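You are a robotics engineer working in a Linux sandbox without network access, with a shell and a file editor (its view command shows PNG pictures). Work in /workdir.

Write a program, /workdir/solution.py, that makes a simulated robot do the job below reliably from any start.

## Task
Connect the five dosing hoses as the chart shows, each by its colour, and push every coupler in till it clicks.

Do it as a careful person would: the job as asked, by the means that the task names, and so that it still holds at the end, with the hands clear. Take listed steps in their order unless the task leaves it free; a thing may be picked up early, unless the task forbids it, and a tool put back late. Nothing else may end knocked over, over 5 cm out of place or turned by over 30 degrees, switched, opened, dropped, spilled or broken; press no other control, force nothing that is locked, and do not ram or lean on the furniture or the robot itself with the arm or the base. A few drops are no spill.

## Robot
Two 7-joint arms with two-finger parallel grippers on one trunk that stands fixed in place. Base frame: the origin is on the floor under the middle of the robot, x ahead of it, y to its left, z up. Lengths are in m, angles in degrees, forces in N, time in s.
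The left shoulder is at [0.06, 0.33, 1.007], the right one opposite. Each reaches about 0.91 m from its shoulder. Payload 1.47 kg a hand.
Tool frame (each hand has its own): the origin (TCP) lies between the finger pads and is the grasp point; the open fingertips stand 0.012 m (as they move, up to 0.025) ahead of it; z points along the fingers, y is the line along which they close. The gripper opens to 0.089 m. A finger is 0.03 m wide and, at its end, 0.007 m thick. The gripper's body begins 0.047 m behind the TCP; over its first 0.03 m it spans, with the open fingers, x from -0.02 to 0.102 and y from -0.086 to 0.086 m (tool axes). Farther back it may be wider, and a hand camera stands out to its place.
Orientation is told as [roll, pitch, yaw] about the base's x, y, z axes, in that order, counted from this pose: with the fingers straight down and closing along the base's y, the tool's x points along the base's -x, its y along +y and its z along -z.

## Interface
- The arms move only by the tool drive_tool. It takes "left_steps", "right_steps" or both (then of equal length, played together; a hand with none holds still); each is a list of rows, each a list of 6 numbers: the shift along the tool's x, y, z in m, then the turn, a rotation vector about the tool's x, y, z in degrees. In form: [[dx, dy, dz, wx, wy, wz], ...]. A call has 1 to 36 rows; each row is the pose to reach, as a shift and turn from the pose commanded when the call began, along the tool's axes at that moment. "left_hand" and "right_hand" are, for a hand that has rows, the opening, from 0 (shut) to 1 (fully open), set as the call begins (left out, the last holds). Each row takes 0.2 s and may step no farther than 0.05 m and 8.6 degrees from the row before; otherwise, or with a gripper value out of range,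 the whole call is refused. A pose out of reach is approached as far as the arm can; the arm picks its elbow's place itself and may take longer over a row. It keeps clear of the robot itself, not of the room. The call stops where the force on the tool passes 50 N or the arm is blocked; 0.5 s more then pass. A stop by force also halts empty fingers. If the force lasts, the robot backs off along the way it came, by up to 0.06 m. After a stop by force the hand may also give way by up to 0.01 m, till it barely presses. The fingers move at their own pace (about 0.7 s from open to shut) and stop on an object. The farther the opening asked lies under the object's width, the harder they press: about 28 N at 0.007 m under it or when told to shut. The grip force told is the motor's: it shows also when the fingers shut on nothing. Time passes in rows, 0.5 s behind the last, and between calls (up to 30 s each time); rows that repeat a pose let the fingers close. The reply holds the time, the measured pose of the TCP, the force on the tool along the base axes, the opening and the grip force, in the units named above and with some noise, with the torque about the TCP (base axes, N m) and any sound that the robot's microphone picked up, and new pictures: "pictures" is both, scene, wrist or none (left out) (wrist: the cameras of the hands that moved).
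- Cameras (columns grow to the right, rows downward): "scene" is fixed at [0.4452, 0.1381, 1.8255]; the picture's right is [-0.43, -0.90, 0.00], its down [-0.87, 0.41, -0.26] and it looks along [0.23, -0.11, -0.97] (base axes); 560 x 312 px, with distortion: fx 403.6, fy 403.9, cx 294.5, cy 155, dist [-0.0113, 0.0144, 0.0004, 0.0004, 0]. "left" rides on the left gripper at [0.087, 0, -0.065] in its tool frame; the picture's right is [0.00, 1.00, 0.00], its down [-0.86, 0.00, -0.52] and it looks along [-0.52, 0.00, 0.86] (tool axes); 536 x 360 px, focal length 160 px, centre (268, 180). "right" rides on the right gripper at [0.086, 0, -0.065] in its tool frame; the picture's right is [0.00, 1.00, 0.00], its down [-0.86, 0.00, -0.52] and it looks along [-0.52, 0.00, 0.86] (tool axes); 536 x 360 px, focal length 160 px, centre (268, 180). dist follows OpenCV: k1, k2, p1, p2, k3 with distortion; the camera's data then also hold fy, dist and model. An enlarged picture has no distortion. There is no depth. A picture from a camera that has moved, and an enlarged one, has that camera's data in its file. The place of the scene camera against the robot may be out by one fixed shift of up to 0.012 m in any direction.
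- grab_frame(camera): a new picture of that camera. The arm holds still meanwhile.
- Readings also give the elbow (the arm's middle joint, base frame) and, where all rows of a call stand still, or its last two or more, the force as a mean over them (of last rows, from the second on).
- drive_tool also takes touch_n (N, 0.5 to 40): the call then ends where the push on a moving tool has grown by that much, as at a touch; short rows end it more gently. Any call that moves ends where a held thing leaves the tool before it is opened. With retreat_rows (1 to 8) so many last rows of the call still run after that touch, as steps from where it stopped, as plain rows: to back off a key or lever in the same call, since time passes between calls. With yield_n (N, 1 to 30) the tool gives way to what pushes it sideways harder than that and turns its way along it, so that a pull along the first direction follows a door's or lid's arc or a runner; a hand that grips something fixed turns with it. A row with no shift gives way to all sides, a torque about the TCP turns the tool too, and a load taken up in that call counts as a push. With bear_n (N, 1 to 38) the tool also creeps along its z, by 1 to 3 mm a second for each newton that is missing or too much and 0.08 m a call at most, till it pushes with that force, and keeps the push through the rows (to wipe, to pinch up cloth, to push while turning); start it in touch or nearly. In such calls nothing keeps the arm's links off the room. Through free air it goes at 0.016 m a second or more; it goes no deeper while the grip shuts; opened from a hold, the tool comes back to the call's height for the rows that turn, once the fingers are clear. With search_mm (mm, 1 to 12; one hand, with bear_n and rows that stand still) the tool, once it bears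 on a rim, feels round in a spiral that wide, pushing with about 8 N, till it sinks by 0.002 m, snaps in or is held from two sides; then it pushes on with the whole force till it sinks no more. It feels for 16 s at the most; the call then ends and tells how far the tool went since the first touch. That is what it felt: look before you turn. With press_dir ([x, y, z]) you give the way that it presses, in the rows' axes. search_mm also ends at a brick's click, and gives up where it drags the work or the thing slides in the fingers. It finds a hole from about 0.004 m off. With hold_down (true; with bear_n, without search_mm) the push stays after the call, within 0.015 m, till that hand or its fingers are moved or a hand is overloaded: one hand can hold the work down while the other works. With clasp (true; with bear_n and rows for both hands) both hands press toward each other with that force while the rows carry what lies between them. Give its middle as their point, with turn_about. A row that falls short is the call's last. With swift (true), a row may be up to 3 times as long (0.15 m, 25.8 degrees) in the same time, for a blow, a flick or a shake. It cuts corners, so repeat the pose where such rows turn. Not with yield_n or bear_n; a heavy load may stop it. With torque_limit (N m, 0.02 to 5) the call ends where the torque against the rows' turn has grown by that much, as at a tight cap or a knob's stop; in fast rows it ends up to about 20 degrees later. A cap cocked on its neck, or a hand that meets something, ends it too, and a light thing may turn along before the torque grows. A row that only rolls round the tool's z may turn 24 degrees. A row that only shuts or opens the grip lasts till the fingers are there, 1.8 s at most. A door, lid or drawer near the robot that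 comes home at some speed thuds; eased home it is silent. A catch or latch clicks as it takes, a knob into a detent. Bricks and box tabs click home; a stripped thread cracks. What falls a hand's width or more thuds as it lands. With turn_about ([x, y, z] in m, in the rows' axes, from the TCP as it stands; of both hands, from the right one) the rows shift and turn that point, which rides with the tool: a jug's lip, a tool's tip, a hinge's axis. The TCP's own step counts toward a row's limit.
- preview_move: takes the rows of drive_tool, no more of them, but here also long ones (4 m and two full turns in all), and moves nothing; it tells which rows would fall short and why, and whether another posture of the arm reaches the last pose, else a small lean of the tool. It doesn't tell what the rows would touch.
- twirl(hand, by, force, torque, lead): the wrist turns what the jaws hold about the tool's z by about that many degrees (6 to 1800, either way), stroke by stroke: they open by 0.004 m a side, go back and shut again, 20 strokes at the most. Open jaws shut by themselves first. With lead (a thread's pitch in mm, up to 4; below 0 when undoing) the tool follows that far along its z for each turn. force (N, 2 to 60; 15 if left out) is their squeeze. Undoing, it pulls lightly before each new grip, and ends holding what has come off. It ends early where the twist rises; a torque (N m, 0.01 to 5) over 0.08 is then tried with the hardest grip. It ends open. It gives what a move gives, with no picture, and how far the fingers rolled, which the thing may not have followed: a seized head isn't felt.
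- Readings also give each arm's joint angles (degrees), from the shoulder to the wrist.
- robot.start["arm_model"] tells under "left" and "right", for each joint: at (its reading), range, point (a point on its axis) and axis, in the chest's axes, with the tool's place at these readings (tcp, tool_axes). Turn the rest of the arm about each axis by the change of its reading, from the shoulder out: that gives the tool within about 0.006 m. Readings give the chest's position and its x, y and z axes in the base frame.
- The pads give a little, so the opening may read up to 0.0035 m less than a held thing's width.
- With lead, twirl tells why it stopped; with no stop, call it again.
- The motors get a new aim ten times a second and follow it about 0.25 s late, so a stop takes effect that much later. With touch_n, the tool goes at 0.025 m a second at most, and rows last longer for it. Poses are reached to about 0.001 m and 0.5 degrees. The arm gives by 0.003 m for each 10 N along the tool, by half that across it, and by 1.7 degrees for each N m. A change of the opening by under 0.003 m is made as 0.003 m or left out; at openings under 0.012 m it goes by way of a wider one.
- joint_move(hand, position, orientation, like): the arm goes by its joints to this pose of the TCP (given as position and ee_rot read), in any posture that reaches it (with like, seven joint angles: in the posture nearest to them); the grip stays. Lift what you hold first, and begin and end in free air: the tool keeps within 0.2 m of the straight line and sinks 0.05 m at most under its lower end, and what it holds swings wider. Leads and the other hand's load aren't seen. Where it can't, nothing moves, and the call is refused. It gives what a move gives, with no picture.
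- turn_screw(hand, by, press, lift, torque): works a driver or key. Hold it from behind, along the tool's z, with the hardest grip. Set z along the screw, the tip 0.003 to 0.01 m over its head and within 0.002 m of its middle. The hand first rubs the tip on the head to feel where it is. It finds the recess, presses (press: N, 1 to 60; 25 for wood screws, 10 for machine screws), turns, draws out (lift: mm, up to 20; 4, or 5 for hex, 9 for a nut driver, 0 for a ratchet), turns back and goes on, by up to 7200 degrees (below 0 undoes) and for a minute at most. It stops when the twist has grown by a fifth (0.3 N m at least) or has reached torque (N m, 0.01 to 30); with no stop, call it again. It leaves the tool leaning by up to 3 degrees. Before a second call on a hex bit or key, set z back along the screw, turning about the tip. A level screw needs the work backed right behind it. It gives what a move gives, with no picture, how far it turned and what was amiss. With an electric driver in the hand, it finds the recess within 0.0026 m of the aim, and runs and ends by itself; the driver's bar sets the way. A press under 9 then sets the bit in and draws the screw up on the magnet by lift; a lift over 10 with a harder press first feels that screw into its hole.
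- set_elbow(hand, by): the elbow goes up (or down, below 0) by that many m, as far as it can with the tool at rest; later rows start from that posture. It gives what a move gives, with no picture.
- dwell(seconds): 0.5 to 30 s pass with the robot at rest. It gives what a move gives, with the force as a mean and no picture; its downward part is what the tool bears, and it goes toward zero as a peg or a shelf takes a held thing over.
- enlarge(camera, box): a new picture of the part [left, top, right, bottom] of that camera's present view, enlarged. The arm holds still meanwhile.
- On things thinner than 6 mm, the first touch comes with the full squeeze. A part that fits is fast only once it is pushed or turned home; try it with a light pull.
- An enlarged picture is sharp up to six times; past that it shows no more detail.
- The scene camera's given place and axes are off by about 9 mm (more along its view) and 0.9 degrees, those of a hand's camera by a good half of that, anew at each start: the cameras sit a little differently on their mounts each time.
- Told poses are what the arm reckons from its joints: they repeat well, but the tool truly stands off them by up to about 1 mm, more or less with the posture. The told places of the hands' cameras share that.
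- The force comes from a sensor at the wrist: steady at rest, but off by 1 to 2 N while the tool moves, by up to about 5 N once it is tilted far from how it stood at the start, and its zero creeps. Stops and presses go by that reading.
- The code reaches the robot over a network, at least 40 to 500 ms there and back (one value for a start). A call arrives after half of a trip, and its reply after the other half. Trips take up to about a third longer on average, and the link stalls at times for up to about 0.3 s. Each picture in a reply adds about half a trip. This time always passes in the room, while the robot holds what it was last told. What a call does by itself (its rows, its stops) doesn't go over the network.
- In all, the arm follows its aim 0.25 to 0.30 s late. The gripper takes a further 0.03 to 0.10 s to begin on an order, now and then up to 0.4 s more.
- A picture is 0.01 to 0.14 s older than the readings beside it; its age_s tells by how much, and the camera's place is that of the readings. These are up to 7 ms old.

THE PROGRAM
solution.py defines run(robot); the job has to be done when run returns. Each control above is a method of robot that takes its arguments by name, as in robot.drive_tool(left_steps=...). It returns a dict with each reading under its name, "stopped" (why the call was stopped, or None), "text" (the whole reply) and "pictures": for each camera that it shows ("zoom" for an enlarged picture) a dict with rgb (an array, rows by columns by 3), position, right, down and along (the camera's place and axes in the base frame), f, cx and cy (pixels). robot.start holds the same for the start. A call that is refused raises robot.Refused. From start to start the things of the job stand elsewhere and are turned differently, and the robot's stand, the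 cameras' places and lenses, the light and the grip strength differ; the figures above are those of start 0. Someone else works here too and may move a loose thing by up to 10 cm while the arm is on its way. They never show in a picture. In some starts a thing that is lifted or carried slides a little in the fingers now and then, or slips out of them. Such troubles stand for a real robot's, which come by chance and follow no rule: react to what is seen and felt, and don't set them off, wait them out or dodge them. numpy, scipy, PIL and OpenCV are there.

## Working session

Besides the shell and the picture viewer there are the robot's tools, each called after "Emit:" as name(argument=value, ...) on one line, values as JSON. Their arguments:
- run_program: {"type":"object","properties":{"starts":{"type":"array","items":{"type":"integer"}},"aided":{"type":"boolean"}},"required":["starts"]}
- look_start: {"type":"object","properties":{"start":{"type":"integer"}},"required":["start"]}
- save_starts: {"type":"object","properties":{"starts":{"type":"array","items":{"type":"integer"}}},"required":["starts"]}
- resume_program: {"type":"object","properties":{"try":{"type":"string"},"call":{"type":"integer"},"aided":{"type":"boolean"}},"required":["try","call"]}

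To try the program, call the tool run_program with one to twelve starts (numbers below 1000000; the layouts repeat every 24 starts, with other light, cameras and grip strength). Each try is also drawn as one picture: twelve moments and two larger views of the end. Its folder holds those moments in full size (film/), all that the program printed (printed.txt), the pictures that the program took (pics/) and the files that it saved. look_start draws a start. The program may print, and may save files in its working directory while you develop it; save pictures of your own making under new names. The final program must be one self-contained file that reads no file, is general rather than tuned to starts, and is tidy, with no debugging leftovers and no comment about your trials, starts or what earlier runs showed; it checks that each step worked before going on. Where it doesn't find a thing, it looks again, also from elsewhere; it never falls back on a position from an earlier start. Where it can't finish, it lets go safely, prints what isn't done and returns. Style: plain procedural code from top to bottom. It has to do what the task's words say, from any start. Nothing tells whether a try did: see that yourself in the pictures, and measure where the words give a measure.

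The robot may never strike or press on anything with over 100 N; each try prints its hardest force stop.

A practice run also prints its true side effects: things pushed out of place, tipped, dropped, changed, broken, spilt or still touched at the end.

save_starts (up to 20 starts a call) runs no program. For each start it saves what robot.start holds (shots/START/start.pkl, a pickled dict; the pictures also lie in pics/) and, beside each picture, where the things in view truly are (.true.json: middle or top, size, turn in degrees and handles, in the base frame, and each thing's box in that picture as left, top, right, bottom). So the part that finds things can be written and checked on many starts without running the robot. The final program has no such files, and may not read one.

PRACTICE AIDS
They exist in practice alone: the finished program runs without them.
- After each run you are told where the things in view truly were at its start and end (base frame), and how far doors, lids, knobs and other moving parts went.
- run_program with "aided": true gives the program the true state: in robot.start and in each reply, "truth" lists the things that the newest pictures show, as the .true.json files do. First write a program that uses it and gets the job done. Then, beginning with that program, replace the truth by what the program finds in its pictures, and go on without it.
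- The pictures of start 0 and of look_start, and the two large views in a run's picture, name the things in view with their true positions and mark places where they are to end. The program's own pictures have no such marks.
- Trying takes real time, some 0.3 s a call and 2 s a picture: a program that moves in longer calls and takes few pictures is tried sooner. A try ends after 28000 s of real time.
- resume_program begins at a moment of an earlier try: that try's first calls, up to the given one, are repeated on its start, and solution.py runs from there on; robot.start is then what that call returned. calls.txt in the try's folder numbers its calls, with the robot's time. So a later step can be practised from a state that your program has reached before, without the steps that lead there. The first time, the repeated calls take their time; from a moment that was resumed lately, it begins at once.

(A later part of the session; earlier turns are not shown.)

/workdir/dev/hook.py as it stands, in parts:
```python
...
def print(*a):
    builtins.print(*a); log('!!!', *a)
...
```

```bash
cd /workdir && ls runs/013_start0 && grep -v "grab_frame\|enlarge\|joint" runs/013_start0/log.txt | cut -c1-230 | head -220
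```

```text
calls.txt
data.pkl
film
film.png
fits0.png
fits1.png
fits2.png
log.txt
pics
printed.txt
solution.py
  51.9   spots yellow 24 [[0.662, -0.029, 0.751], [0.629, 0.432, 0.751], [0.751, 0.098, 0.815], [0.743, 0.078, 0.833], [0.644, 0.221, 0.746]]
  51.9   spots blue 8 [[0.609, -0.2, 0.75], [0.602, 0.322, 0.751], [0.601, 0.341, 0.736], [0.584, 0.385, 0.632], [0.586, 0.356, 0.687]]
  51.9   spots red 3 [[0.579, 0.013, 0.75], [0.596, -0.412, 0.749], [0.579, 0.011, 0.776]]
  51.9   spots purple 4 [[0.565, 0.096, 0.75], [0.578, 0.437, 0.752], [0.603, 0.168, 0.873], [0.574, 0.474, 0.655]]
  51.9   spots green 2 [[0.663, -0.118, 0.751], [0.641, -0.413, 0.749]]
  51.9 survey [ 0.7298 -0.4149  0.7404] [0.7582 0.4041 0.8964 0.7279 0.2577 0.8964] {'left': array([ 0.005 ,  0.0066,  0.0069,  0.0038, -0.0011,  0.002 ]), 'right': array([-0.0051,  0.0034, -0.0011,  0.0023, -0.0032,  0.0026])} {'
  51.9 === END purple {} [[0.578, 0.437, 0.752], [0.565, 0.096, 0.75]]
  65.2   spots purple 1 [[0.563, 0.096, 0.752]]
  65.2   measure purple [0.565  0.0925 0.7469] [ 0.01 -1.   -0.07] match 0.90 err [-0.   0.5 -1.1] tilt 86/90 ang 4
  65.2   grip right cost 1.60 depth 0.003 lean 10 z [ 0.   -0.17 -0.98]
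  65.2 #33 drive r {'right_hand': 0.28} [0.4557, 0.1662, 0.91] [ 49  21   2 107  -2  30   1]  F [0.4, -0.9, 0.0] gap 0.0244  
  72.2   refit free moved [-1.  -0.4  0.4] turned 2.4 match 0.89 err [-0.4 -0.5 -1.4] tilt 88/90 ang 2
  72.2 #36 drive r  [0.5638, 0.1082, 0.7895] [ 44  59   0  56  -8  72 -44]  F [0.1, 0.4, 0.0] gap 0.0244  
  74.8 #37 drive r {'touch_n': 3} [0.5648, 0.1038, 0.7682] [ 43  60   0  58  -8  70 -44]  F [-0.1, 0.4, 0.1] gap 0.0244  
  77.5 #38 drive r {'right_hand': 0.0} [0.5654, 0.1047, 0.7713] [ 43  59   0  58  -8  70 -44]  F [-0.5, -0.2, 4.0] gap 0.0172  
  79.2 #39 drive r {'touch_n': 8} [0.5648, 0.1038, 0.7978] [ 43  57   0  57  -8  73 -44]  F [-0.1, 0.4, -0.3] gap 0.0172  
  81.7   held TRUE [-0.0077  0.0001  0.0245] lean 10.0 was [-0.0088  0.      0.0266] 9.9 short 0.0057
  91.2   socket 7 [ 0.73   -0.2749  0.7857] was [ 0.73   -0.2749  0.7857]
  91.2   held TRUE [-0.0074  0.0009  0.0242] lean 8.7 was [-0.0077  0.0001  0.0245] 10.0 short 0.0054
  91.2 #47 drive r  [0.7019, -0.2779, 0.8328] [-13  58  20 118  -3 -74 -17]  F [1.8, -1.4, -0.4] gap 0.0172  
  94.8 #48 drive r {'touch_n': 2.5} [0.7075, -0.2755, 0.8227] [-12  61  20 115  -4 -74 -17]  F [1.5, -1.5, 0.1] gap 0.0172 stopped in row 11 (right hand): the force on the tool changed by as much as was asked; the commanded 
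  98.1 #49 drive r {'bear_n': 26, 'search_mm': 4} [0.7066, -0.2769, 0.8066] [-11  67  18 110  -8 -79 -17]  F [2.3, -1.5, -0.1] gap 0.0167 stopped in row 3 (right hand): it sank and bears again, or is held from two sides; the comma
 103.0 #50 drive r {'touch_n': 4} [0.7068, -0.2769, 0.8068] [-11  67  18 110  -8 -79 -17]  F [1.6, -1.7, -1.7] gap 0.0167 stopped in row 5 (right hand): the force on the tool changed by as much as was asked; the commanded  
 105.1 #51 drive r {'right_hand': 0.34} [0.7068, -0.2769, 0.8068] [-11  67  18 110  -8 -79 -17]  F [2.0, -1.8, -0.1] gap 0.0297  
 106.8 #52 drive r  [0.6668, -0.2813, 0.8153] [-12  63  18 120  -8 -85 -17]  F [1.9, -1.5, -0.1] gap 0.0297  
 108.9   let go {7: 'purple'}
 108.9 === END purple {7: 'purple'} [[0.681, -0.044, 0.76], [0.565, 0.093, 0.747]]
 117.3   spots purple 2 [[0.62, -0.072, 0.764], [0.695, -0.176, 0.863]]
 117.3   measure purple [ 0.6191 -0.071   0.7601] [-0.31  0.57 -0.76] match 0.80 err [ 0.1 -0.  -0.9] tilt 40/46 ang 6
 125.8   spots purple 1 [[0.619, -0.072, 0.763]]
 125.8   measure purple [ 0.6192 -0.0708  0.7608] [-0.3   0.6  -0.74] match 0.85 err [ 0.2  0.2 -0.2] tilt 42/46 ang 5
 125.8   grip left cost 0.33 depth 0.009 lean 10 z [ 0.59 -0.33 -0.74]
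 125.8   grip right cost 0.35 depth 0.009 lean 10 z [ 0.87  0.16 -0.46]
 132.0 #67 drive l {'left_hand': 0.28} [0.3799, 0.5201, 1.0602] [-30 -33  -1 136   0  62   0]  F [-0.2, -0.1, 0.4] gap 0.0249  
 138.8   refit free moved [ 0.2 -0.4  0.9] turned 1.6 match 0.79 err [ 1.1  0.  -0.7] tilt 41/46 ang 6
 138.8 #71 drive l  [0.6, -0.0641, 0.7951] [ 47  40  -8 114  15 -16 -25]  F [-0.2, 0.9, 0.0] gap 0.0249  
 141.2 #72 drive l {'touch_n': 3} [0.6131, -0.0707, 0.778] [ 46  44  -7 110  14 -16 -24]  F [-0.1, 0.8, 0.5] gap 0.0249  
 143.8 #73 drive l {'left_hand': 0.0} [0.614, -0.0709, 0.7781] [ 46  44  -7 109  14 -16 -24]  F [0.0, 1.0, 0.8] gap 0.0172  
 145.5 #74 drive l {'touch_n': 8} [0.6135, -0.0705, 0.8086] [ 47  40  -9 111  15 -12 -25]  F [0.1, 1.2, 0.3] gap 0.0172  
 148.0   held TRUE [-0.0091  0.0004  0.0161] lean 4.5 was [-0.0086  0.      0.0167] 11.3 short 0.0064
 154.8   socket 5 [ 0.7259 -0.1055  0.8107] was [ 0.7263 -0.1059  0.8107]
 154.8   held TRUE [-0.0093 -0.0011  0.0164] lean 4.5 was [-0.0091  0.0004  0.0161] 4.5 short 0.0067
 154.8 #82 drive l  [0.7066, -0.0971, 0.8569] [ 38  69   0  81  16 -57  -8]  F [0.6, 1.5, -0.4] gap 0.0167  
 158.3 #83 drive l {'touch_n': 2.5} [0.7123, -0.1004, 0.8461] [ 38  72   0  77  16 -56  -8]  F [0.1, 1.8, 0.1] gap 0.0167 stopped in row 10 (left hand): the force on the tool changed by as much as was asked; the commanded  
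 161.4 #84 drive l {'bear_n': 26, 'search_mm': 4} [0.7119, -0.0996, 0.8346] [ 39  76   0  74  16 -58  -8]  F [5.8, 0.6, -0.5] gap 0.0161 stopped in row 3 (left hand): the arm was blocked (forearm on something outside); the command
 165.2 #85 drive l {'touch_n': 8} [0.714, -0.101, 0.8462] [ 39  75  -1  74  17 -58  -7]  F [0.3, 0.8, 6.7] gap 0.0161 stopped in row 4 (left hand): the force on the tool changed by as much as was asked; the commanded p 
 168.9 #86 drive l {'left_hand': 0.0} [0.7139, -0.1009, 0.8461] [ 39  75  -1  73  16 -58  -7]  F [0.1, 0.5, 6.3] gap 0.0161  
 170.5   putting down RuntimeError: the coupler did not come up freely
 175.6 #90 drive l {'touch_n': 3} [0.6321, -0.0733, 0.7768] [ 44  46  -9 106   6 -13 -17]  F [-0.1, 1.5, 1.1] gap 0.0161 stopped in row 12 (left hand): the force on the tool changed by as much as was asked; the commanded  
 179.4 #91 drive l {'left_hand': 0.34} [0.6321, -0.0733, 0.7768] [ 44  46  -9 106   6 -13 -17]  F [0.1, 1.1, 0.2] gap 0.0297  
 181.1 #92 drive l  [0.6087, -0.0596, 0.8115] [ 47  38 -10 114   6 -13 -18]  F [0.2, 1.1, 0.1] gap 0.0297  
 183.1   let go {7: 'purple'}
 183.1   put down at [ 0.6398 -0.0708  0.7613]
 183.1 !!! purple hose: the coupler did not come up freely
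 183.1 === END purple {7: 'purple'} [[0.64, -0.071, 0.761], [0.565, 0.093, 0.747]]
 194.7   spots purple 1 [[0.636, -0.065, 0.763]]
 194.7   measure purple [ 0.6357 -0.0642  0.761 ] [-0.32  0.58 -0.75] match 0.84 err [-0.3  0.8  0. ] tilt 42/45 ang 4
 194.7   grip left cost 0.28 depth 0.009 lean 10 z [ 0.6  -0.32 -0.73]
 194.7   grip right cost 0.26 depth 0.009 lean 10 z [ 0.87  0.19 -0.46]
 194.7 #101 drive r {'right_hand': 0.28} [0.5298, -0.0006, 0.9216] [ 35  10   0 121   0  27   0]  F [0.2, -0.9, -0.3] gap 0.0244  
 201.8   refit free moved [-0.5 -0.5  0.6] turned 2.3 match 0.83 err [ 0.1  1.6 -0.3] tilt 42/45 ang 4
 201.8 #104 drive r  [0.6057, -0.0759, 0.7848] [ 34  48   0 127  23 -59  38]  F [1.5, -1.5, 0.1] gap 0.0244  
 204.2 #105 drive r {'touch_n': 3} [0.6256, -0.0718, 0.7746] [ 35  51  -2 122  23 -56  39]  F [1.7, -1.2, 0.0] gap 0.0244  
 206.8 #106 drive r {'right_hand': 0.0} [0.6255, -0.0716, 0.775] [ 35  51  -2 122  23 -56  39]  F [1.5, -1.2, 0.5] gap 0.0185  
 208.5 #107 drive r {'touch_n': 8} [0.6256, -0.0717, 0.8044] [ 35  45  -2 125  24 -53  37]  F [1.4, -1.2, -0.3] gap 0.0185  
 210.9   held TRUE [-0.0084  0.0001  0.0166] lean 7.5 was [-0.0092  0.      0.0173] 11.7 short 0.0053
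 215.2   socket 5 [ 0.7256 -0.1056  0.8107] was [ 0.7263 -0.1059  0.8107]
 215.2   held TRUE [-0.0084 -0.0003  0.0168] lean 8.5 was [-0.0084  0.0001  0.0166] 7.5 short 0.0052
 215.2 #113 drive r  [0.7059, -0.1102, 0.8579] [ 20  55   1 111   6 -68  -3]  F [1.4, -1.6, -0.6] gap 0.0185  
 218.7 #114 drive r {'touch_n': 2.5} [0.7125, -0.1101, 0.8472] [ 20  57   1 108   6 -68  -3]  F [1.6, -1.7, -0.2] gap 0.0185 stopped in row 11 (right hand): the force on the tool changed by as much as was asked; the commanded 
 221.9 #115 drive r {'bear_n': 26, 'search_mm': 4} [0.7103, -0.1098, 0.8327] [ 20  62   1 105   6 -72  -2]  F [2.4, -1.8, 0.0] gap 0.0185 stopped in row 3 (right hand): it sank and bears again, or is held from two sides; the comma
 225.8 #116 drive r {'touch_n': 4} [0.7103, -0.1098, 0.8328] [ 20  62   1 105   6 -72  -2]  F [0.9, -2.3, -1.9] gap 0.0185 stopped in row 5 (right hand): the force on the tool changed by as much as was asked; the commanded  
 227.9 #117 drive r {'right_hand': 0.34} [0.7103, -0.1098, 0.8328] [ 20  62   1 105   6 -72  -2]  F [1.6, -2.1, -0.2] gap 0.0297  
 229.6 #118 drive r  [0.6721, -0.1202, 0.8422] [ 20  57   2 116   6 -77  -2]  F [1.8, -2.0, -0.7] gap 0.0297  
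 231.4   let go {7: 'purple', 5: 'purple'}
 231.4 === END red {7: 'purple', 5: 'purple'} [[0.579, 0.013, 0.75], [0.596, -0.412, 0.749]]
 246.5   spots red 1 [[0.579, 0.012, 0.751]]
 246.5   measure red [0.5794 0.0147 0.7471] [-0.03  1.   -0.01] match 0.90 err [ 1.4 -0.3 -0.9] tilt 90/90 ang 1
 246.5   grip left cost 2.04 depth 0.003 lean 10 z [-0.01  0.17 -0.98]
 246.5   grip right cost 2.05 depth 0.003 lean 10 z [-0.01  0.17 -0.98]
 246.5 #128 drive l {'left_hand': 0.28} [0.4691, 0.0824, 0.9097] [ 38  -6  -7 142  -2  22   1]  F [-0.4, 0.7, 0.0] gap 0.0249  
 254.1   refit free moved [-0.4  0.2 -0.1] turned 1.2 match 0.90 err [ 1.2  0.  -0.7] tilt 89/90 ang 1
 254.1 #131 drive l  [0.5788, -0.0015, 0.7895] [ 35  44   0  81  -9  61 -48]  F [0.0, -0.2, 0.8] gap 0.0249  
 256.4 #132 drive l {'touch_n': 3} [0.5803, 0.0017, 0.7687] [ 35  46   0  83 -10  57 -48]  F [-0.1, 0.0, 0.6] gap 0.0249  
 259.1 #133 drive l {'left_hand': 0.0} [0.5803, 0.002, 0.7695] [ 35  46   0  83 -10  58 -48]  F [-0.5, -0.8, 1.8] gap 0.0185  
 260.9 #134 drive l {'touch_n': 8} [0.58, 0.0025, 0.7988] [ 35  43   0  82 -10  61 -48]  F [0.0, 0.3, -0.1] gap 0.0185  
 263.4   held TRUE [-0.0084 -0.0001  0.0237] lean 10.2 was [-0.0089  0.      0.0241] 10.2 short 0.0063
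 270.9   socket 3 [0.7264 0.0546 0.8107] was [0.7266 0.0541 0.8107]
 270.9   held TRUE [-0.0087  0.0001  0.0241] lean 8.2 was [-0.0084 -0.0001  0.0237] 10.2 short 0.0067
 270.9 #141 drive l  [0.6994, 0.0619, 0.8587] [ 10  60  24 106  10 -69 -23]  F [0.4, 1.0, 0.1] gap 0.0172  
 274.4 #142 drive l {'touch_n': 2.5} [0.7048, 0.0602, 0.8492] [ 10  62  23 104  10 -69 -23]  F [0.6, 1.1, 0.4] gap 0.0172 stopped in row 10 (left hand): the force on the tool changed by as much as was asked; the commanded  
 277.4 #143 drive l {'bear_n': 26, 'search_mm': 4} [0.703, 0.0589, 0.8332] [ 13  68  21  98   9 -75 -22]  F [0.9, 1.0, 1.5] gap 0.0165 stopped in row 3 (left hand): it sank and bears again, or is held from two sides; the commanded
 284.1 #144 drive l {'touch_n': 4} [0.7032, 0.0589, 0.8334] [ 13  68  21  98   9 -74 -22]  F [0.3, 0.9, -1.2] gap 0.0165 stopped in row 5 (left hand): the force on the tool changed by as much as was asked; the commanded p 
 286.2 #145 drive l {'left_hand': 0.34} [0.7031, 0.0588, 0.8333] [ 13  68  21  98   9 -74 -22]  F [0.5, 0.8, 0.8] gap 0.0304  
 287.9 #146 drive l  [0.6648, 0.0681, 0.8414] [ 12  64  22 109  10 -80 -22]  F [0.8, 0.9, 0.5] gap 0.0304  
 289.8   let go {7: 'purple', 5: 'purple', 3: 'red'}
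 289.8 === END red {7: 'purple', 5: 'purple', 3: 'red'} [[0.579, 0.015, 0.747], [0.645, -0.239, 0.76]]
 302.3   spots red 1 [[0.648, -0.254, 0.764]]
 302.3   measure red [ 0.6506 -0.2556  0.7562] [-0.26 -0.75 -0.6 ] match 0.85 err [-0.4  0.4  0.2] tilt 53/60 ang 9
 302.3   grip left cost 0.97 depth 0.009 lean 28 z [ 0.52 -0.13 -0.84]
 302.3   grip right cost 0.52 depth 0.008 lean 16 z [ 0.55  0.11 -0.83]
 302.3 #155 drive r {'right_hand': 0.28} [0.5347, -0.169, 0.9209] [ 11  -3   8 137   0  24   0]  F [0.5, -0.6, 0.0] gap 0.0249  
 309.1   refit free moved [ 0.4 -0.1 -0.2] turned 0.9 match 0.83 err [-0.4  0.7  0.5] tilt 53/60 ang 9
 309.1 #158 drive r  [0.6311, -0.2534, 0.7946] [  0  26   5 132  -8 -12 -44]  F [1.1, -0.9, 0.2] gap 0.0249  
 311.5 #159 drive r {'touch_n': 3} [0.6439, -0.2501, 0.7748] [  2  31   4 128  -8 -13 -44]  F [0.9, -0.8, 0.2] gap 0.0249  
 314.2 #160 drive r {'right_hand': 0.0} [0.6437, -0.2502, 0.7746] [  2  31   4 128  -8 -13 -44]  F [1.0, -0.7, 0.3] gap 0.0161  
 316.1 #161 drive r {'touch_n': 8} [0.6444, -0.2508, 0.8057] [  0  26   6 129  -8  -9 -44]  F [1.0, -0.6, -0.1] gap 0.0161  
 318.7   held TRUE [-0.01    0.0004  0.0192] lean 7.8 was [-0.0083  0.      0.0182] 15.8 short 0.0072
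 325.2   socket 6 [ 0.7301 -0.2219  0.7857] was [ 0.7301 -0.2219  0.7857]
 325.2   held TRUE [-0.0094  0.0007  0.0181] lean 7.8 was [-0.01    0.0004  0.0192] 7.8 short 0.0066
 325.2 #167 drive r  [0.7084, -0.2244, 0.833] [ 66 100 -72 119  14 -60  83]  F [1.8, -1.6, -0.4] gap 0.0161  
 328.8 #168 drive r {'touch_n': 2.5} [0.7143, -0.2226, 0.8231] [ 66 101 -72 116  16 -58  82]  F [1.7, -1.4, -0.6] gap 0.0161 stopped in row 10 (right hand): the force on the tool changed by as much as was asked; the commanded 
 331.9 #169 drive r {'bear_n': 26, 'search_mm': 4} [0.7129, -0.2233, 0.8087] [ 65 104 -69 114  23 -58  79]  F [2.3, -1.5, 0.9] gap 0.0161 stopped in row 3 (right hand): it sank and bears again, or is held from two sides; the comma
 336.5 #170 drive r {'touch_n': 4} [0.7131, -0.2234, 0.8089] [ 64 102 -68 114  23 -59  76]  F [1.3, -1.5, -2.3] gap 0.0161 stopped in row 5 (right hand): the force on the tool changed by as much as was asked; the commanded  
 338.6 #171 drive r {'right_hand': 0.34} [0.7131, -0.2234, 0.8089] [ 64 102 -68 114  23 -59  76]  F [2.0, -1.7, -0.2] gap 0.0299  
 340.4 #172 drive r  [0.6732, -0.2264, 0.817] [ 69  99 -65 124  23 -64  76]  F [2.1, -1.6, 0.0] gap 0.0299  
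 342.3   let go {7: 'purple', 5: 'purple', 3: 'red', 6: 'red'}
 342.3 === END blue {7: 'purple', 5: 'purple', 3: 'red', 6: 'red'} [[0.602, 0.322, 0.751], [0.609, -0.2, 0.75]]
 356.2   spots blue 1 [[0.602, 0.321, 0.751]]
 356.2   measure blue [0.6017 0.3241 0.7488] [-0.05  0.99  0.1 ] match 0.89 err [0.7 0.1 0.8] tilt 96/90 ang 6
 356.2   grip left cost 0.99 depth 0.005 lean 10 z [-0.01  0.17 -0.98]
 356.2   grip right cost inf depth -0.002 lean 10 z [ 0.37  0.19 -0.91]
 356.2 #182 drive l {'left_hand': 0.28} [0.4921, 0.3919, 0.9103] [ -8 -14  -1 150   0  22   0]  F [-0.4, 0.6, 0.9] gap 0.0253  
 364.0   refit free moved [ 0.8 -0.2  0.2] turned 2.5 match 0.89 err [ 1.  -0.6  0.5] tilt 88/90 ang 2
 364.0 #185 drive l  [0.6023, 0.3079, 0.7899] [  7  29  -2 109 -13  44 -72]  F [-0.3, 0.4, 0.9] gap 0.0253  
 366.6 #186 drive l {'touch_n': 3} [0.6026, 0.3101, 0.7672] [  7  31  -2 110 -14  42 -72]  F [-0.4, 0.0, 1.3] gap 0.0253  
 369.3 #187 drive l {'left_hand': 0.0} [0.6031, 0.311, 0.7674] [  7  31  -2 109 -14  42 -72]  F [-0.4, -0.2, 1.5] gap 0.0185  
 371.0 #188 drive l {'touch_n': 8} [0.6032, 0.3109, 0.797] [  6  28  -1 109 -13  45 -73]  F [-0.3, 0.0, 0.1] gap 0.0185  
 373.4   held TRUE [-0.0095  0.0006  0.022 ] lean 10.0 was [-0.009   0.      0.0208] 9.9 short 0.0071
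 383.8 #198 drive l {'left_hand': 0.0} [0.6627, 0.22, 0.9587] [ -8  33  26 134  12 -67 -17]  F [0.3, 0.7, 0.4] gap 0.0185  
 387.0   putting down RuntimeError: the can is no longer where it was
 392.1 #201 drive l {'touch_n': 3} [0.6007, 0.2841, 0.7678] [  9  31  -2 109 -13  42 -69]  F [-0.1, 0.4, 0.8] gap 0.0185 stopped in row 13 (left hand): the force on the tool changed by as much as was asked; the commanded  
 395.7 #202 drive l {'left_hand': 0.34} [0.6006, 0.2841, 0.7678] [  9  31  -2 109 -13  42 -69]  F [-0.3, 0.3, 0.5] gap 0.0299  
 397.4 #203 drive l  [0.6014, 0.2772, 0.8122] [ 10  27  -1 108 -13  48 -70]  F [-0.4, 0.3, 0.5] gap 0.0299  
 399.3   let go {7: 'purple', 5: 'purple', 3: 'red', 6: 'red'}
 399.3   put down at [0.5998 0.2976 0.7484]
 399.3 !!! blue hose: the can is no longer where it was
 399.3 === END blue {7: 'purple', 5: 'purple', 3: 'red', 6: 'red'} [[0.6, 0.298, 0.748], [0.609, -0.2, 0.75]]
 410.8   spots blue 1 [[0.601, 0.296, 0.75]]
 410.8   measure blue [0.6    0.2983 0.7485] [-0.1   0.99  0.1 ] match 0.88 err [1.  0.3 0.5] tilt 96/90 ang 6
 410.8   grip left cost 0.99 depth 0.005 lean 10 z [-0.02  0.17 -0.98]
 410.8   grip right cost inf depth 0.000 lean 10 z [ 0.24  0.2  -0.95]
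 410.8 #214 drive l {'left_hand': 0.28} [0.4901, 0.3675, 0.9081] [ -5 -14   0 151   0  22   0]  F [-0.2, 0.5, 0.3] gap 0.0253  
 418.1   refit free moved [ 0.7 -0.1  0.1] turned 1.9 match 0.90 err [ 1.2 -0.4  0.3] tilt 89/90 ang 2
 418.1 #217 drive l  [0.6011, 0.2818, 0.7896] [ 10  29  -2 108 -13  46 -67]  F [-0.7, 0.0, 0.7] gap 0.0253  
 420.5 #218 drive l {'touch_n': 3} [0.6011, 0.2858, 0.7673] [  9  32  -2 108 -13  44 -67]  F [-0.2, 0.3, 1.1] gap 0.0253  
 423.1 #219 drive l {'left_hand': 0.0} [0.601, 0.2852, 0.7675] [  9  32  -2 108 -13  44 -67]  F [-0.2, 0.0, 0.8] gap 0.0185  
 424.8 #220 drive l {'touch_n': 8} [0.6009, 0.2853, 0.7972] [  9  28  -1 108 -12  47 -68]  F [-0.2, 0.1, 0.5] gap 0.0185  
 427.3   held TRUE [-0.0093  0.0005  0.0211] lean 10.0 was [-0.0089  0.      0.0211] 10.0 short 0.0067
 438.0 #230 drive l {'left_hand': 0.0} [0.6641, 0.2197, 0.9579] [ -8  33  26 133  13 -67 -17]  F [0.3, 0.4, 0.4] gap 0.0185  
 441.3   putting down RuntimeError: the can is no longer where it was
 446.4 #233 drive l {'touch_n': 3} [0.6021, 0.2846, 0.7676] [  9  32  -2 108 -13  43 -67]  F [0.1, -0.2, 0.9] gap 0.0185 stopped in row 12 (left hand): the force on the tool changed by as much as was asked; the commanded  
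 449.9 #234 drive l {'left_hand': 0.34} [0.6021, 0.2846, 0.7676] [  9  32  -2 108 -13  43 -67]  F [0.0, 0.1, 0.7] gap 0.0299  
 451.7 #235 drive l  [0.6024, 0.278, 0.8116] [ 10  27  -1 107 -12  49 -67]  F [-0.5, 0.0, 0.6] gap 0.0299  
 453.6   let go {7: 'purple', 5: 'purple', 3: 'red', 6: 'red'}
 453.6   put down at [0.5998 0.2976 0.7484]
 453.6 !!! blue hose: the can is no longer where it was
 453.6 === END blue {7: 'purple', 5: 'purple', 3: 'red', 6: 'red'} [[0.6, 0.298, 0.748], [0.609, -0.2, 0.75]]
 466.2   spots blue 1 [[0.601, 0.295, 0.753]]
 466.2   measure blue [0.6012 0.298  0.7487] [-0.14  0.99  0.08] match 0.89 err [ 1.2 -0.   0.7] tilt 95/90 ang 5
 466.2   grip left cost 1.98 depth 0.005 lean 10 z [-0.02  0.17 -0.98]
 466.2   grip right cost inf depth 0.000 lean 10 z [ 0.23  0.21 -0.95]
 466.2 #246 drive l {'left_hand': 0.28} [0.4895, 0.368, 0.9084] [ -4 -15  -1 151   0  22   0]  F [-0.1, 0.7, 0.5] gap 0.0253  
 474.7   refit free moved [0.5 0.2 0.2] turned 2.4 match 0.90 err [ 1.1 -0.5  0.4] tilt 88/90 ang 2
 474.7 #249 drive l  [0.6035, 0.2814, 0.7899] [  9  30  -1 107 -13  47 -64]  F [-0.3, 0.0, 0.9] gap 0.0253  
 477.0 #250 drive l {'touch_n': 3} [0.6028, 0.2854, 0.7674] [  9  32  -2 108 -13  44 -64]  F [-0.3, 0.1, 0.8] gap 0.0253 stopped in row 8 (left hand): the force on the tool changed by as much as was asked; the commanded p 
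 480.0 #251 drive l {'left_hand': 0.0} [0.6029, 0.2852, 0.7676] [  9  32  -2 108 -13  44 -64]  F [-0.3, -0.1, 1.2] gap 0.0185  
 481.8 #252 drive l {'touch_n': 8} [0.6025, 0.2855, 0.7974] [  9  29  -1 107 -13  47 -65]  F [-0.2, 0.1, 0.0] gap 0.0185  
 484.3   held TRUE [-0.0091  0.0008  0.0213] lean 10.2 was [-0.0088  0.      0.0211] 10.2 short 0.0065
 494.6 #262 drive l {'left_hand': 0.0} [0.6638, 0.2202, 0.9578] [ -8  33  26 134  13 -66 -17]  F [0.2, 0.5, 0.3] gap 0.0185  
 497.8   putting down RuntimeError: the can is no longer where it was
 502.8 #265 drive l {'touch_n': 3} [0.6021, 0.2853, 0.7678] [  9  32  -2 108 -12  44 -65]  F [-0.2, 0.1, 0.9] gap 0.0185 stopped in row 13 (left hand): the force on the tool changed by as much as was asked; the commanded  
 506.4 #266 drive l {'left_hand': 0.34} [0.602, 0.2853, 0.7678] [  9  32  -2 108 -12  44 -65]  F [-0.7, 0.2, 0.5] gap 0.0299  
 508.1 #267 drive l  [0.6029, 0.2789, 0.812] [ 10  27  -1 107 -12  50 -66]  F [-0.3, 0.2, 0.3] gap 0.0299  
 509.9   let go {7: 'purple', 5: 'purple', 3: 'red', 6: 'red'}
 509.9   put down at [0.5998 0.2977 0.7485]
 509.9 !!! blue hose: the can is no longer where it was
 509.9 === END blue {7: 'purple', 5: 'purple', 3: 'red', 6: 'red'} [[0.6, 0.298, 0.749], [0.609, -0.2, 0.75]]
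 521.9   spots blue 1 [[0.601, 0.295, 0.751]]
 521.9   measure blue [0.601  0.2983 0.7483] [-0.29  0.96  0.02] match 0.90 err [1.  0.3 0.3] tilt 91/90 ang 1
 521.9   grip left cost 2.48 depth 0.002 lean 22 z [-0.11  0.36 -0.93]
 521.9   grip right cost inf depth -0.001 lean 10 z [ 0.19  0.24 -0.95]
 521.9   grip left cost 0.94 depth 0.007 lean 0 z [-0. -0. -1.]
 521.9   grip right cost inf depth 0.000 lean 0 z [ 0.37  0.11 -0.92]
 521.9 #278 drive l {'left_hand': 0.28} [0.4898, 0.3678, 0.9086] [ -5 -15   0 151   0  22   0]  F [0.0, 0.3, 0.6] gap 0.0253  
 531.6   refit free moved [-0.1  0.   0.2] turned 1.2 match 0.91 err [1.  0.5 0.1] tilt 89/90 ang 1
 531.6 #281 drive l  [0.6032, 0.2906, 0.7879] [  2  28   2 111  -1  41 -68]  F [-0.3, 0.3, 0.3] gap 0.0253  
 533.9 #282 drive l {'touch_n': 3} [0.6035, 0.2892, 0.7651] [  2  31   2 111  -2  38 -68]  F [-0.1, 0.3, 0.4] gap 0.0253 stopped in row 8 (left hand): the force on the tool changed by as much as was asked; the commanded p 
 537.0 #283 drive l {'left_hand': 0.0} [0.6035, 0.2892, 0.7652] [  2  31   2 111  -2  38 -68]  F [-0.2, 0.1, 0.7] gap 0.0185  
 538.6 #284 drive l {'touch_n': 8} [0.6039, 0.2889, 0.7946] [  2  27   2 110  -1  42 -68]  F [-0.3, 0.4, -0.3] gap 0.0185  
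 541.1   held TRUE [-0.0096  0.0001  0.0176] lean 0.0 was [-0.0096  0.      0.0171] -0.1 short 0.0076
 541.1   putting down NoneType: None
 543.5 #287 drive l {'touch_n': 3} [0.6027, 0.3091, 0.7653] [  0  30   2 111  -2  38 -70]  F [0.0, 0.7, 0.6] gap 0.0185 stopped in row 13 (left hand): the force on the tool changed by as much as was asked; the commanded  
 547.3 #288 drive l {'left_hand': 0.34} [0.6027, 0.3091, 0.7653] [  0  30   2 111  -2  38 -70]  F [-0.2, 0.5, 0.3] gap 0.0299  
 549.0 #289 drive l  [0.6026, 0.3097, 0.8102] [  0  25   2 111  -1  44 -70]  F [-0.2, 0.3, 0.0] gap 0.0299  
 550.9   let go {7: 'purple', 5: 'purple', 3: 'red', 6: 'red'}
 550.9   put down at [0.5998 0.318  0.7484]
 550.9 === END blue {7: 'purple', 5: 'purple', 3: 'red', 6: 'red'} [[0.6, 0.318, 0.748], [0.609, -0.2, 0.75]]
 557.1   spots blue 1 [[0.601, 0.316, 0.75]]
 557.1   measure blue [0.6002 0.3185 0.7484] [-0.32  0.95  0.04] match 0.90 err [1.2 0.5 0.4] tilt 92/90 ang 2
 557.1   grip left cost 2.20 depth 0.005 lean 10 z [-0.06  0.16 -0.98]
 557.1   grip right cost inf depth 0.000 lean 10 z [ 0.19  0.25 -0.95]
 557.1 #296 drive l {'left_hand': 0.28} [0.4897, 0.388, 0.908] [ -7 -14  -1 151   0  22   0]  F [-0.2, 0.2, 0.4] gap 0.0249  
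 563.9   refit free moved [ 0.5  0.  -0.1] turned 1.7 match 0.90 err [ 1.4 -0.   0.5] tilt 89/90 ang 2
 563.9 #299 drive l  [0.6057, 0.3026, 0.7891] [  8  31  -3 105 -10  48 -58]  F [-0.3, -0.2, 0.5] gap 0.0249  
 566.2 #300 drive l {'touch_n': 3} [0.6043, 0.307, 0.7678] [  8  33  -3 106 -11  46 -58]  F [-0.2, 0.1, 0.2] gap 0.0249  
 568.9 #301 drive l {'left_hand': 0.0} [0.6044, 0.3068, 0.7682] [  8  33  -3 106 -11  46 -58]  F [-0.1, 0.1, 0.6] gap 0.0185  
 570.6 #302 drive l {'touch_n': 8} [0.6045, 0.3063, 0.7978] [  8  30  -3 106 -10  49 -59]  F [-0.2, 0.2, 0.4] gap 0.0185  
 573.0   held TRUE [-0.0089  0.0005  0.0217] lean 10.0 was [-0.0083  0.      0.0215] 10.0 short 0.0064
 580.8 #310 drive l {'left_hand': 0.0} [0.6638, 0.2202, 0.9579] [ -8  33  26 134  12 -67 -17]  F [0.1, 0.2, 0.3] gap 0.0161  
 584.2   putting down RuntimeError: the can is no longer where it was
 589.3 #313 drive l {'touch_n': 3} [0.6043, 0.286, 0.7742] [  9  32  -1 106 -11  47 -56]  F [-0.3, -0.6, 1.0] gap 0.0161 stopped in row 11 (left hand): the force on the tool changed by as much as was asked; the commanded  
 592.5 #314 drive l {'left_hand': 0.34} [0.6043, 0.2861, 0.7741] [  9  32  -1 106 -11  47 -56]  F [-0.3, -0.5, 0.4] gap 0.0299  
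 594.3 #315 drive l  [0.6064, 0.2795, 0.8182] [  9  28  -1 104 -11  53 -56]  F [-0.1, 0.0, 0.5] gap 0.0299  
 596.1   let go {7: 'purple', 5: 'purple', 3: 'red', 6: 'red'}
 596.1   put down at [0.5998 0.2979 0.7484]
 596.1 !!! blue hose: the can is no longer where it was
 596.1 === END blue {7: 'purple', 5: 'purple', 3: 'red', 6: 'red'} [[0.6, 0.298, 0.748], [0.609, -0.2, 0.75]]
 607.7   spots blue 1 [[0.598, 0.294, 0.751]]
 607.7   measure blue [0.5966 0.2973 0.7483] [-0.37  0.93  0.02] match 0.90 err [0.6 0.3 0.3] tilt 91/90 ang 2
```

View /workdir/start0/pics/000_scene.png

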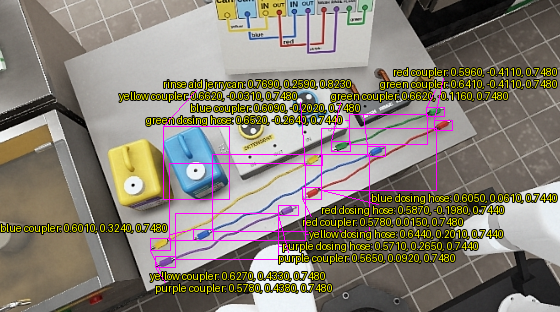

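```bash
cd /workdir && sed -n '/^ 373.4/,/^ 387.0/p' runs/013_start0/log.txt | cut -c1-200; ls runs/013_start0/pics | head -20; ls runs/013_start0/pics | wc -l; grep -n "19[5-8]" runs/013_start0/calls.txt | head
```

```text
 373.4 #189 enlarge [193, 178, 327, 268]
 373.4   held TRUE [-0.0095  0.0006  0.022 ] lean 10.0 was [-0.009   0.      0.0208] 9.9 short 0.0071
 373.4 #190 joint l  [0.5986, 0.2642, 0.8825] [  7  10  -1 126  10  27 -71] dq 1 F [-0.3, 1.0, -0.3] gap 0.0185  
 376.0 #191 joint l  [0.5931, 0.2166, 0.9676] [  9  -3   5 136  35  10 -70] dq 7 F [-0.1, 1.4, -0.1] gap 0.0185  
 377.7 #192 joint_move REFUSED it found no way there; nothing moved
 377.7 #193 joint l  [0.611, 0.2172, 0.966] [ 10   1   8 139  32  -8 -56] dq 3 F [-0.2, 0.5, 0.6] gap 0.0185  
 380.1 #194 joint l  [0.6283, 0.2178, 0.9629] [ 16   8   2 141  23 -27 -37] dq 0 F [0.1, 0.8, 0.2] gap 0.0185  
 381.7 #195 joint l  [0.6628, 0.2203, 0.9589] [ -8  33  26 134  12 -67 -17] dq 26 F [0.4, 0.7, 0.2] gap 0.0185  
 383.8 #196 enlarge [117, 144, 331, 288]
 383.8 #197 grab_frame 
 383.8 #198 drive l {'left_hand': 0.0} [0.6627, 0.22, 0.9587] [ -8  33  26 134  12 -67 -17]  F [0.3, 0.7, 0.4] gap 0.0185  
 387.0   putting down RuntimeError: the can is no longer where it was
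000_left.json
000_left.png
000_right.json
000_right.png
000_scene.json
000_scene.png
004_right.json
004_right.png
007_right.json
007_right.png
009_right.json
009_right.png
012_right.json
012_right.png
014_zoom.json
014_zoom.png
018_left.json
018_left.png
021_left.json
021_left.png
456
98:98 195.2 s grab_frame
99:99 196.0 s enlarge
100:100 198.8 s drive_tool
195:195 385.1 s grab_frame
196:196 387.0 s drive_tool
197:197 389.6 s joint_move
198:198 392.1 s joint_move
626:626 1195.6 s joint_move
627:627 1196.4 s grab_frame
628:628 1197.1 s enlarge
```

```bash
cd /workdir && ls runs/013_start0/pics | grep "^19"; python3 -c "
import cv2,numpy as np
a=cv2.imread('runs/013_start0/pics/194_zoom.png'); b=cv2.imread('runs/013_start0/pics/195_left.png')
print(a.shape,b.shape)
b=cv2.resize(b,None,fx=a.shape[0]/b.shape[0],fy=a.shape[0]/b.shape[0])
cv2.imwrite('v/a.png',np.hstack([a,b]))"
```

```text
191_zoom.json
191_zoom.png
197_zoom.json
197_zoom.png[ WARN:0@0.007] global loadsave.cpp:275 findDecoder imread_('runs/013_start0/pics/194_zoom.png'): can't open/read file: check file path/integrity
[ WARN:0@0.007] global loadsave.cpp:275 findDecoder imread_('runs/013_start0/pics/195_left.png'): can't open/read file: check file path/integrity
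Traceback (most recent call last):
  File "<string>", line 4, in <module>
    print(a.shape,b.shape)
          ^^^^^^^
AttributeError: 'NoneType' object has no attribute 'shape'
```

View /workdir/v/a.png

```text
The path /workdir/v/a.png does not exist. Please provide a valid path.
```

```bash
cd /workdir && ls runs/013_start0/pics | grep png | tr '\n' ' '
```

```text
000_left.png 000_right.png 000_scene.png 004_right.png 007_right.png 009_right.png 012_right.png 014_zoom.png 018_left.png 021_left.png 023_left.png 026_left.png 029_left.png 031_left.png 036_right.png 038_zoom.png 040_right.png 041_zoom.png 045_zoom.png 052_zoom.png 058_zoom.png 060_zoom.png 072_right.png 073_zoom.png 076_right.png 077_zoom.png 079_right.png 080_zoom.png 083_right.png 084_zoom.png 090_zoom.png 096_zoom.png 102_zoom.png 103_zoom.png 122_right.png 123_zoom.png 125_right.png 126_zoom.png 130_zoom.png 135_zoom.png 139_zoom.png 140_zoom.png 153_left.png 154_zoom.png 156_left.png 157_zoom.png 161_zoom.png 166_zoom.png 171_zoom.png 172_zoom.png 183_right.png 185_zoom.png 187_right.png 188_zoom.png 191_zoom.png 197_zoom.png 200_zoom.png 201_zoom.png 213_left.png 214_zoom.png 217_left.png 218_zoom.png 221_zoom.png 226_zoom.png 234_zoom.png 235_left.png 244_left.png 246_left.png 248_left.png 249_zoom.png 251_left.png 252_zoom.png 255_zoom.png 261_zoom.png 268_zoom.png 269_left.png 278_left.png 280_left.png 282_left.png 283_zoom.png 286_left.png 287_zoom.png 290_zoom.png 295_zoom.png 303_zoom.png 304_left.png 312_left.png 314_left.png 317_left.png 318_zoom.png 320_left.png 321_zoom.png 324_zoom.png 329_zoom.png 336_left.png 337_zoom.png 339_left.png 340_zoom.png 343_zoom.png 348_zoom.png 354_zoom.png 355_left.png 363_left.png 365_left.png 367_left.png 368_zoom.png 371_left.png 372_zoom.png 375_zoom.png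 380_zoom.png 386_left.png 387_zoom.png 390_left.png 391_zoom.png 394_zoom.png 399_zoom.png 404_zoom.png 405_left.png 414_left.png 415_zoom.png 417_left.png 418_zoom.png 422_zoom.png 427_zoom.png 432_zoom.png 433_left.png 441_left.png 443_left.png 445_left.png 446_zoom.png 449_left.png 450_zoom.png 455_zoom.png 460_zoom.png 464_zoom.png 465_left.png 476_left.png 478_left.png 480_left.png 481_zoom.png 484_left.png 485_zoom.png 491_zoom.png 496_zoom.png 499_zoom.png 500_left.png 505_left.png 507_left.png 509_left.png 511_left.png 512_zoom.png 514_left.png 515_zoom.png 517_left.png 518_zoom.png 520_left.png 521_zoom.png 523_left.png 524_zoom.png 526_left.png 527_zoom.png 529_left.png 530_zoom.png 532_left.png 533_zoom.png 537_zoom.png 542_left.png 543_zoom.png 545_left.png 546_zoom.png 549_zoom.png 554_zoom.png 561_left.png 562_zoom.png 564_left.png 565_zoom.png 568_zoom.png 573_zoom.png 579_left.png 580_zoom.png 582_left.png 583_zoom.png 586_zoom.png 592_zoom.png 596_zoom.png 597_zoom.png 602_zoom.png 608_zoom.png 622_right.png 623_zoom.png 625_right.png 626_zoom.png 630_zoom.png 635_zoom.png 639_zoom.png 640_zoom.png 649_right.png 650_zoom.png 652_right.png 653_zoom.png 655_right.png 656_zoom.png 658_right.png 659_zoom.png 661_right.png 662_zoom.png 665_right.png 666_zoom.png 668_right.png 669_zoom.png 671_right.png 672_zoom.png 674_right.png 675_zoom.png 677_right.png 678_zoom.png 680_right.png 681_zoom.png 683_right.png 684_zoom.png 686_right.png 687_zoom.png 689_right.png 690_zoom.png 692_right.png 693_zoom.png 695_right.png 696_zoom.png 
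```

```bash
cd /workdir && python3 -c "
import cv2,numpy as np
a=cv2.imread('runs/013_start0/pics/234_zoom.png'); b=cv2.imread('runs/013_start0/pics/235_left.png')
print(a.shape,b.shape)
b=cv2.resize(b,None,fx=a.shape[0]/b.shape[0],fy=a.shape[0]/b.shape[0])
cv2.imwrite('v/a.png',np.hstack([a,b]))"; cat runs/013_start0/pics/234_zoom.json
```

```text
(360, 536, 3) (360, 536, 3)
{"position": [0.6143, 0.2247, 1.0547], "right": [-0.0895, -0.996, 0.0007], "down": [-0.6516, 0.0581, -0.7564], "along": [0.7532, -0.0681, -0.6542], "f": 399.6, "cx": 378.0, "cy": 90.0, "age_s": 0.02}
```

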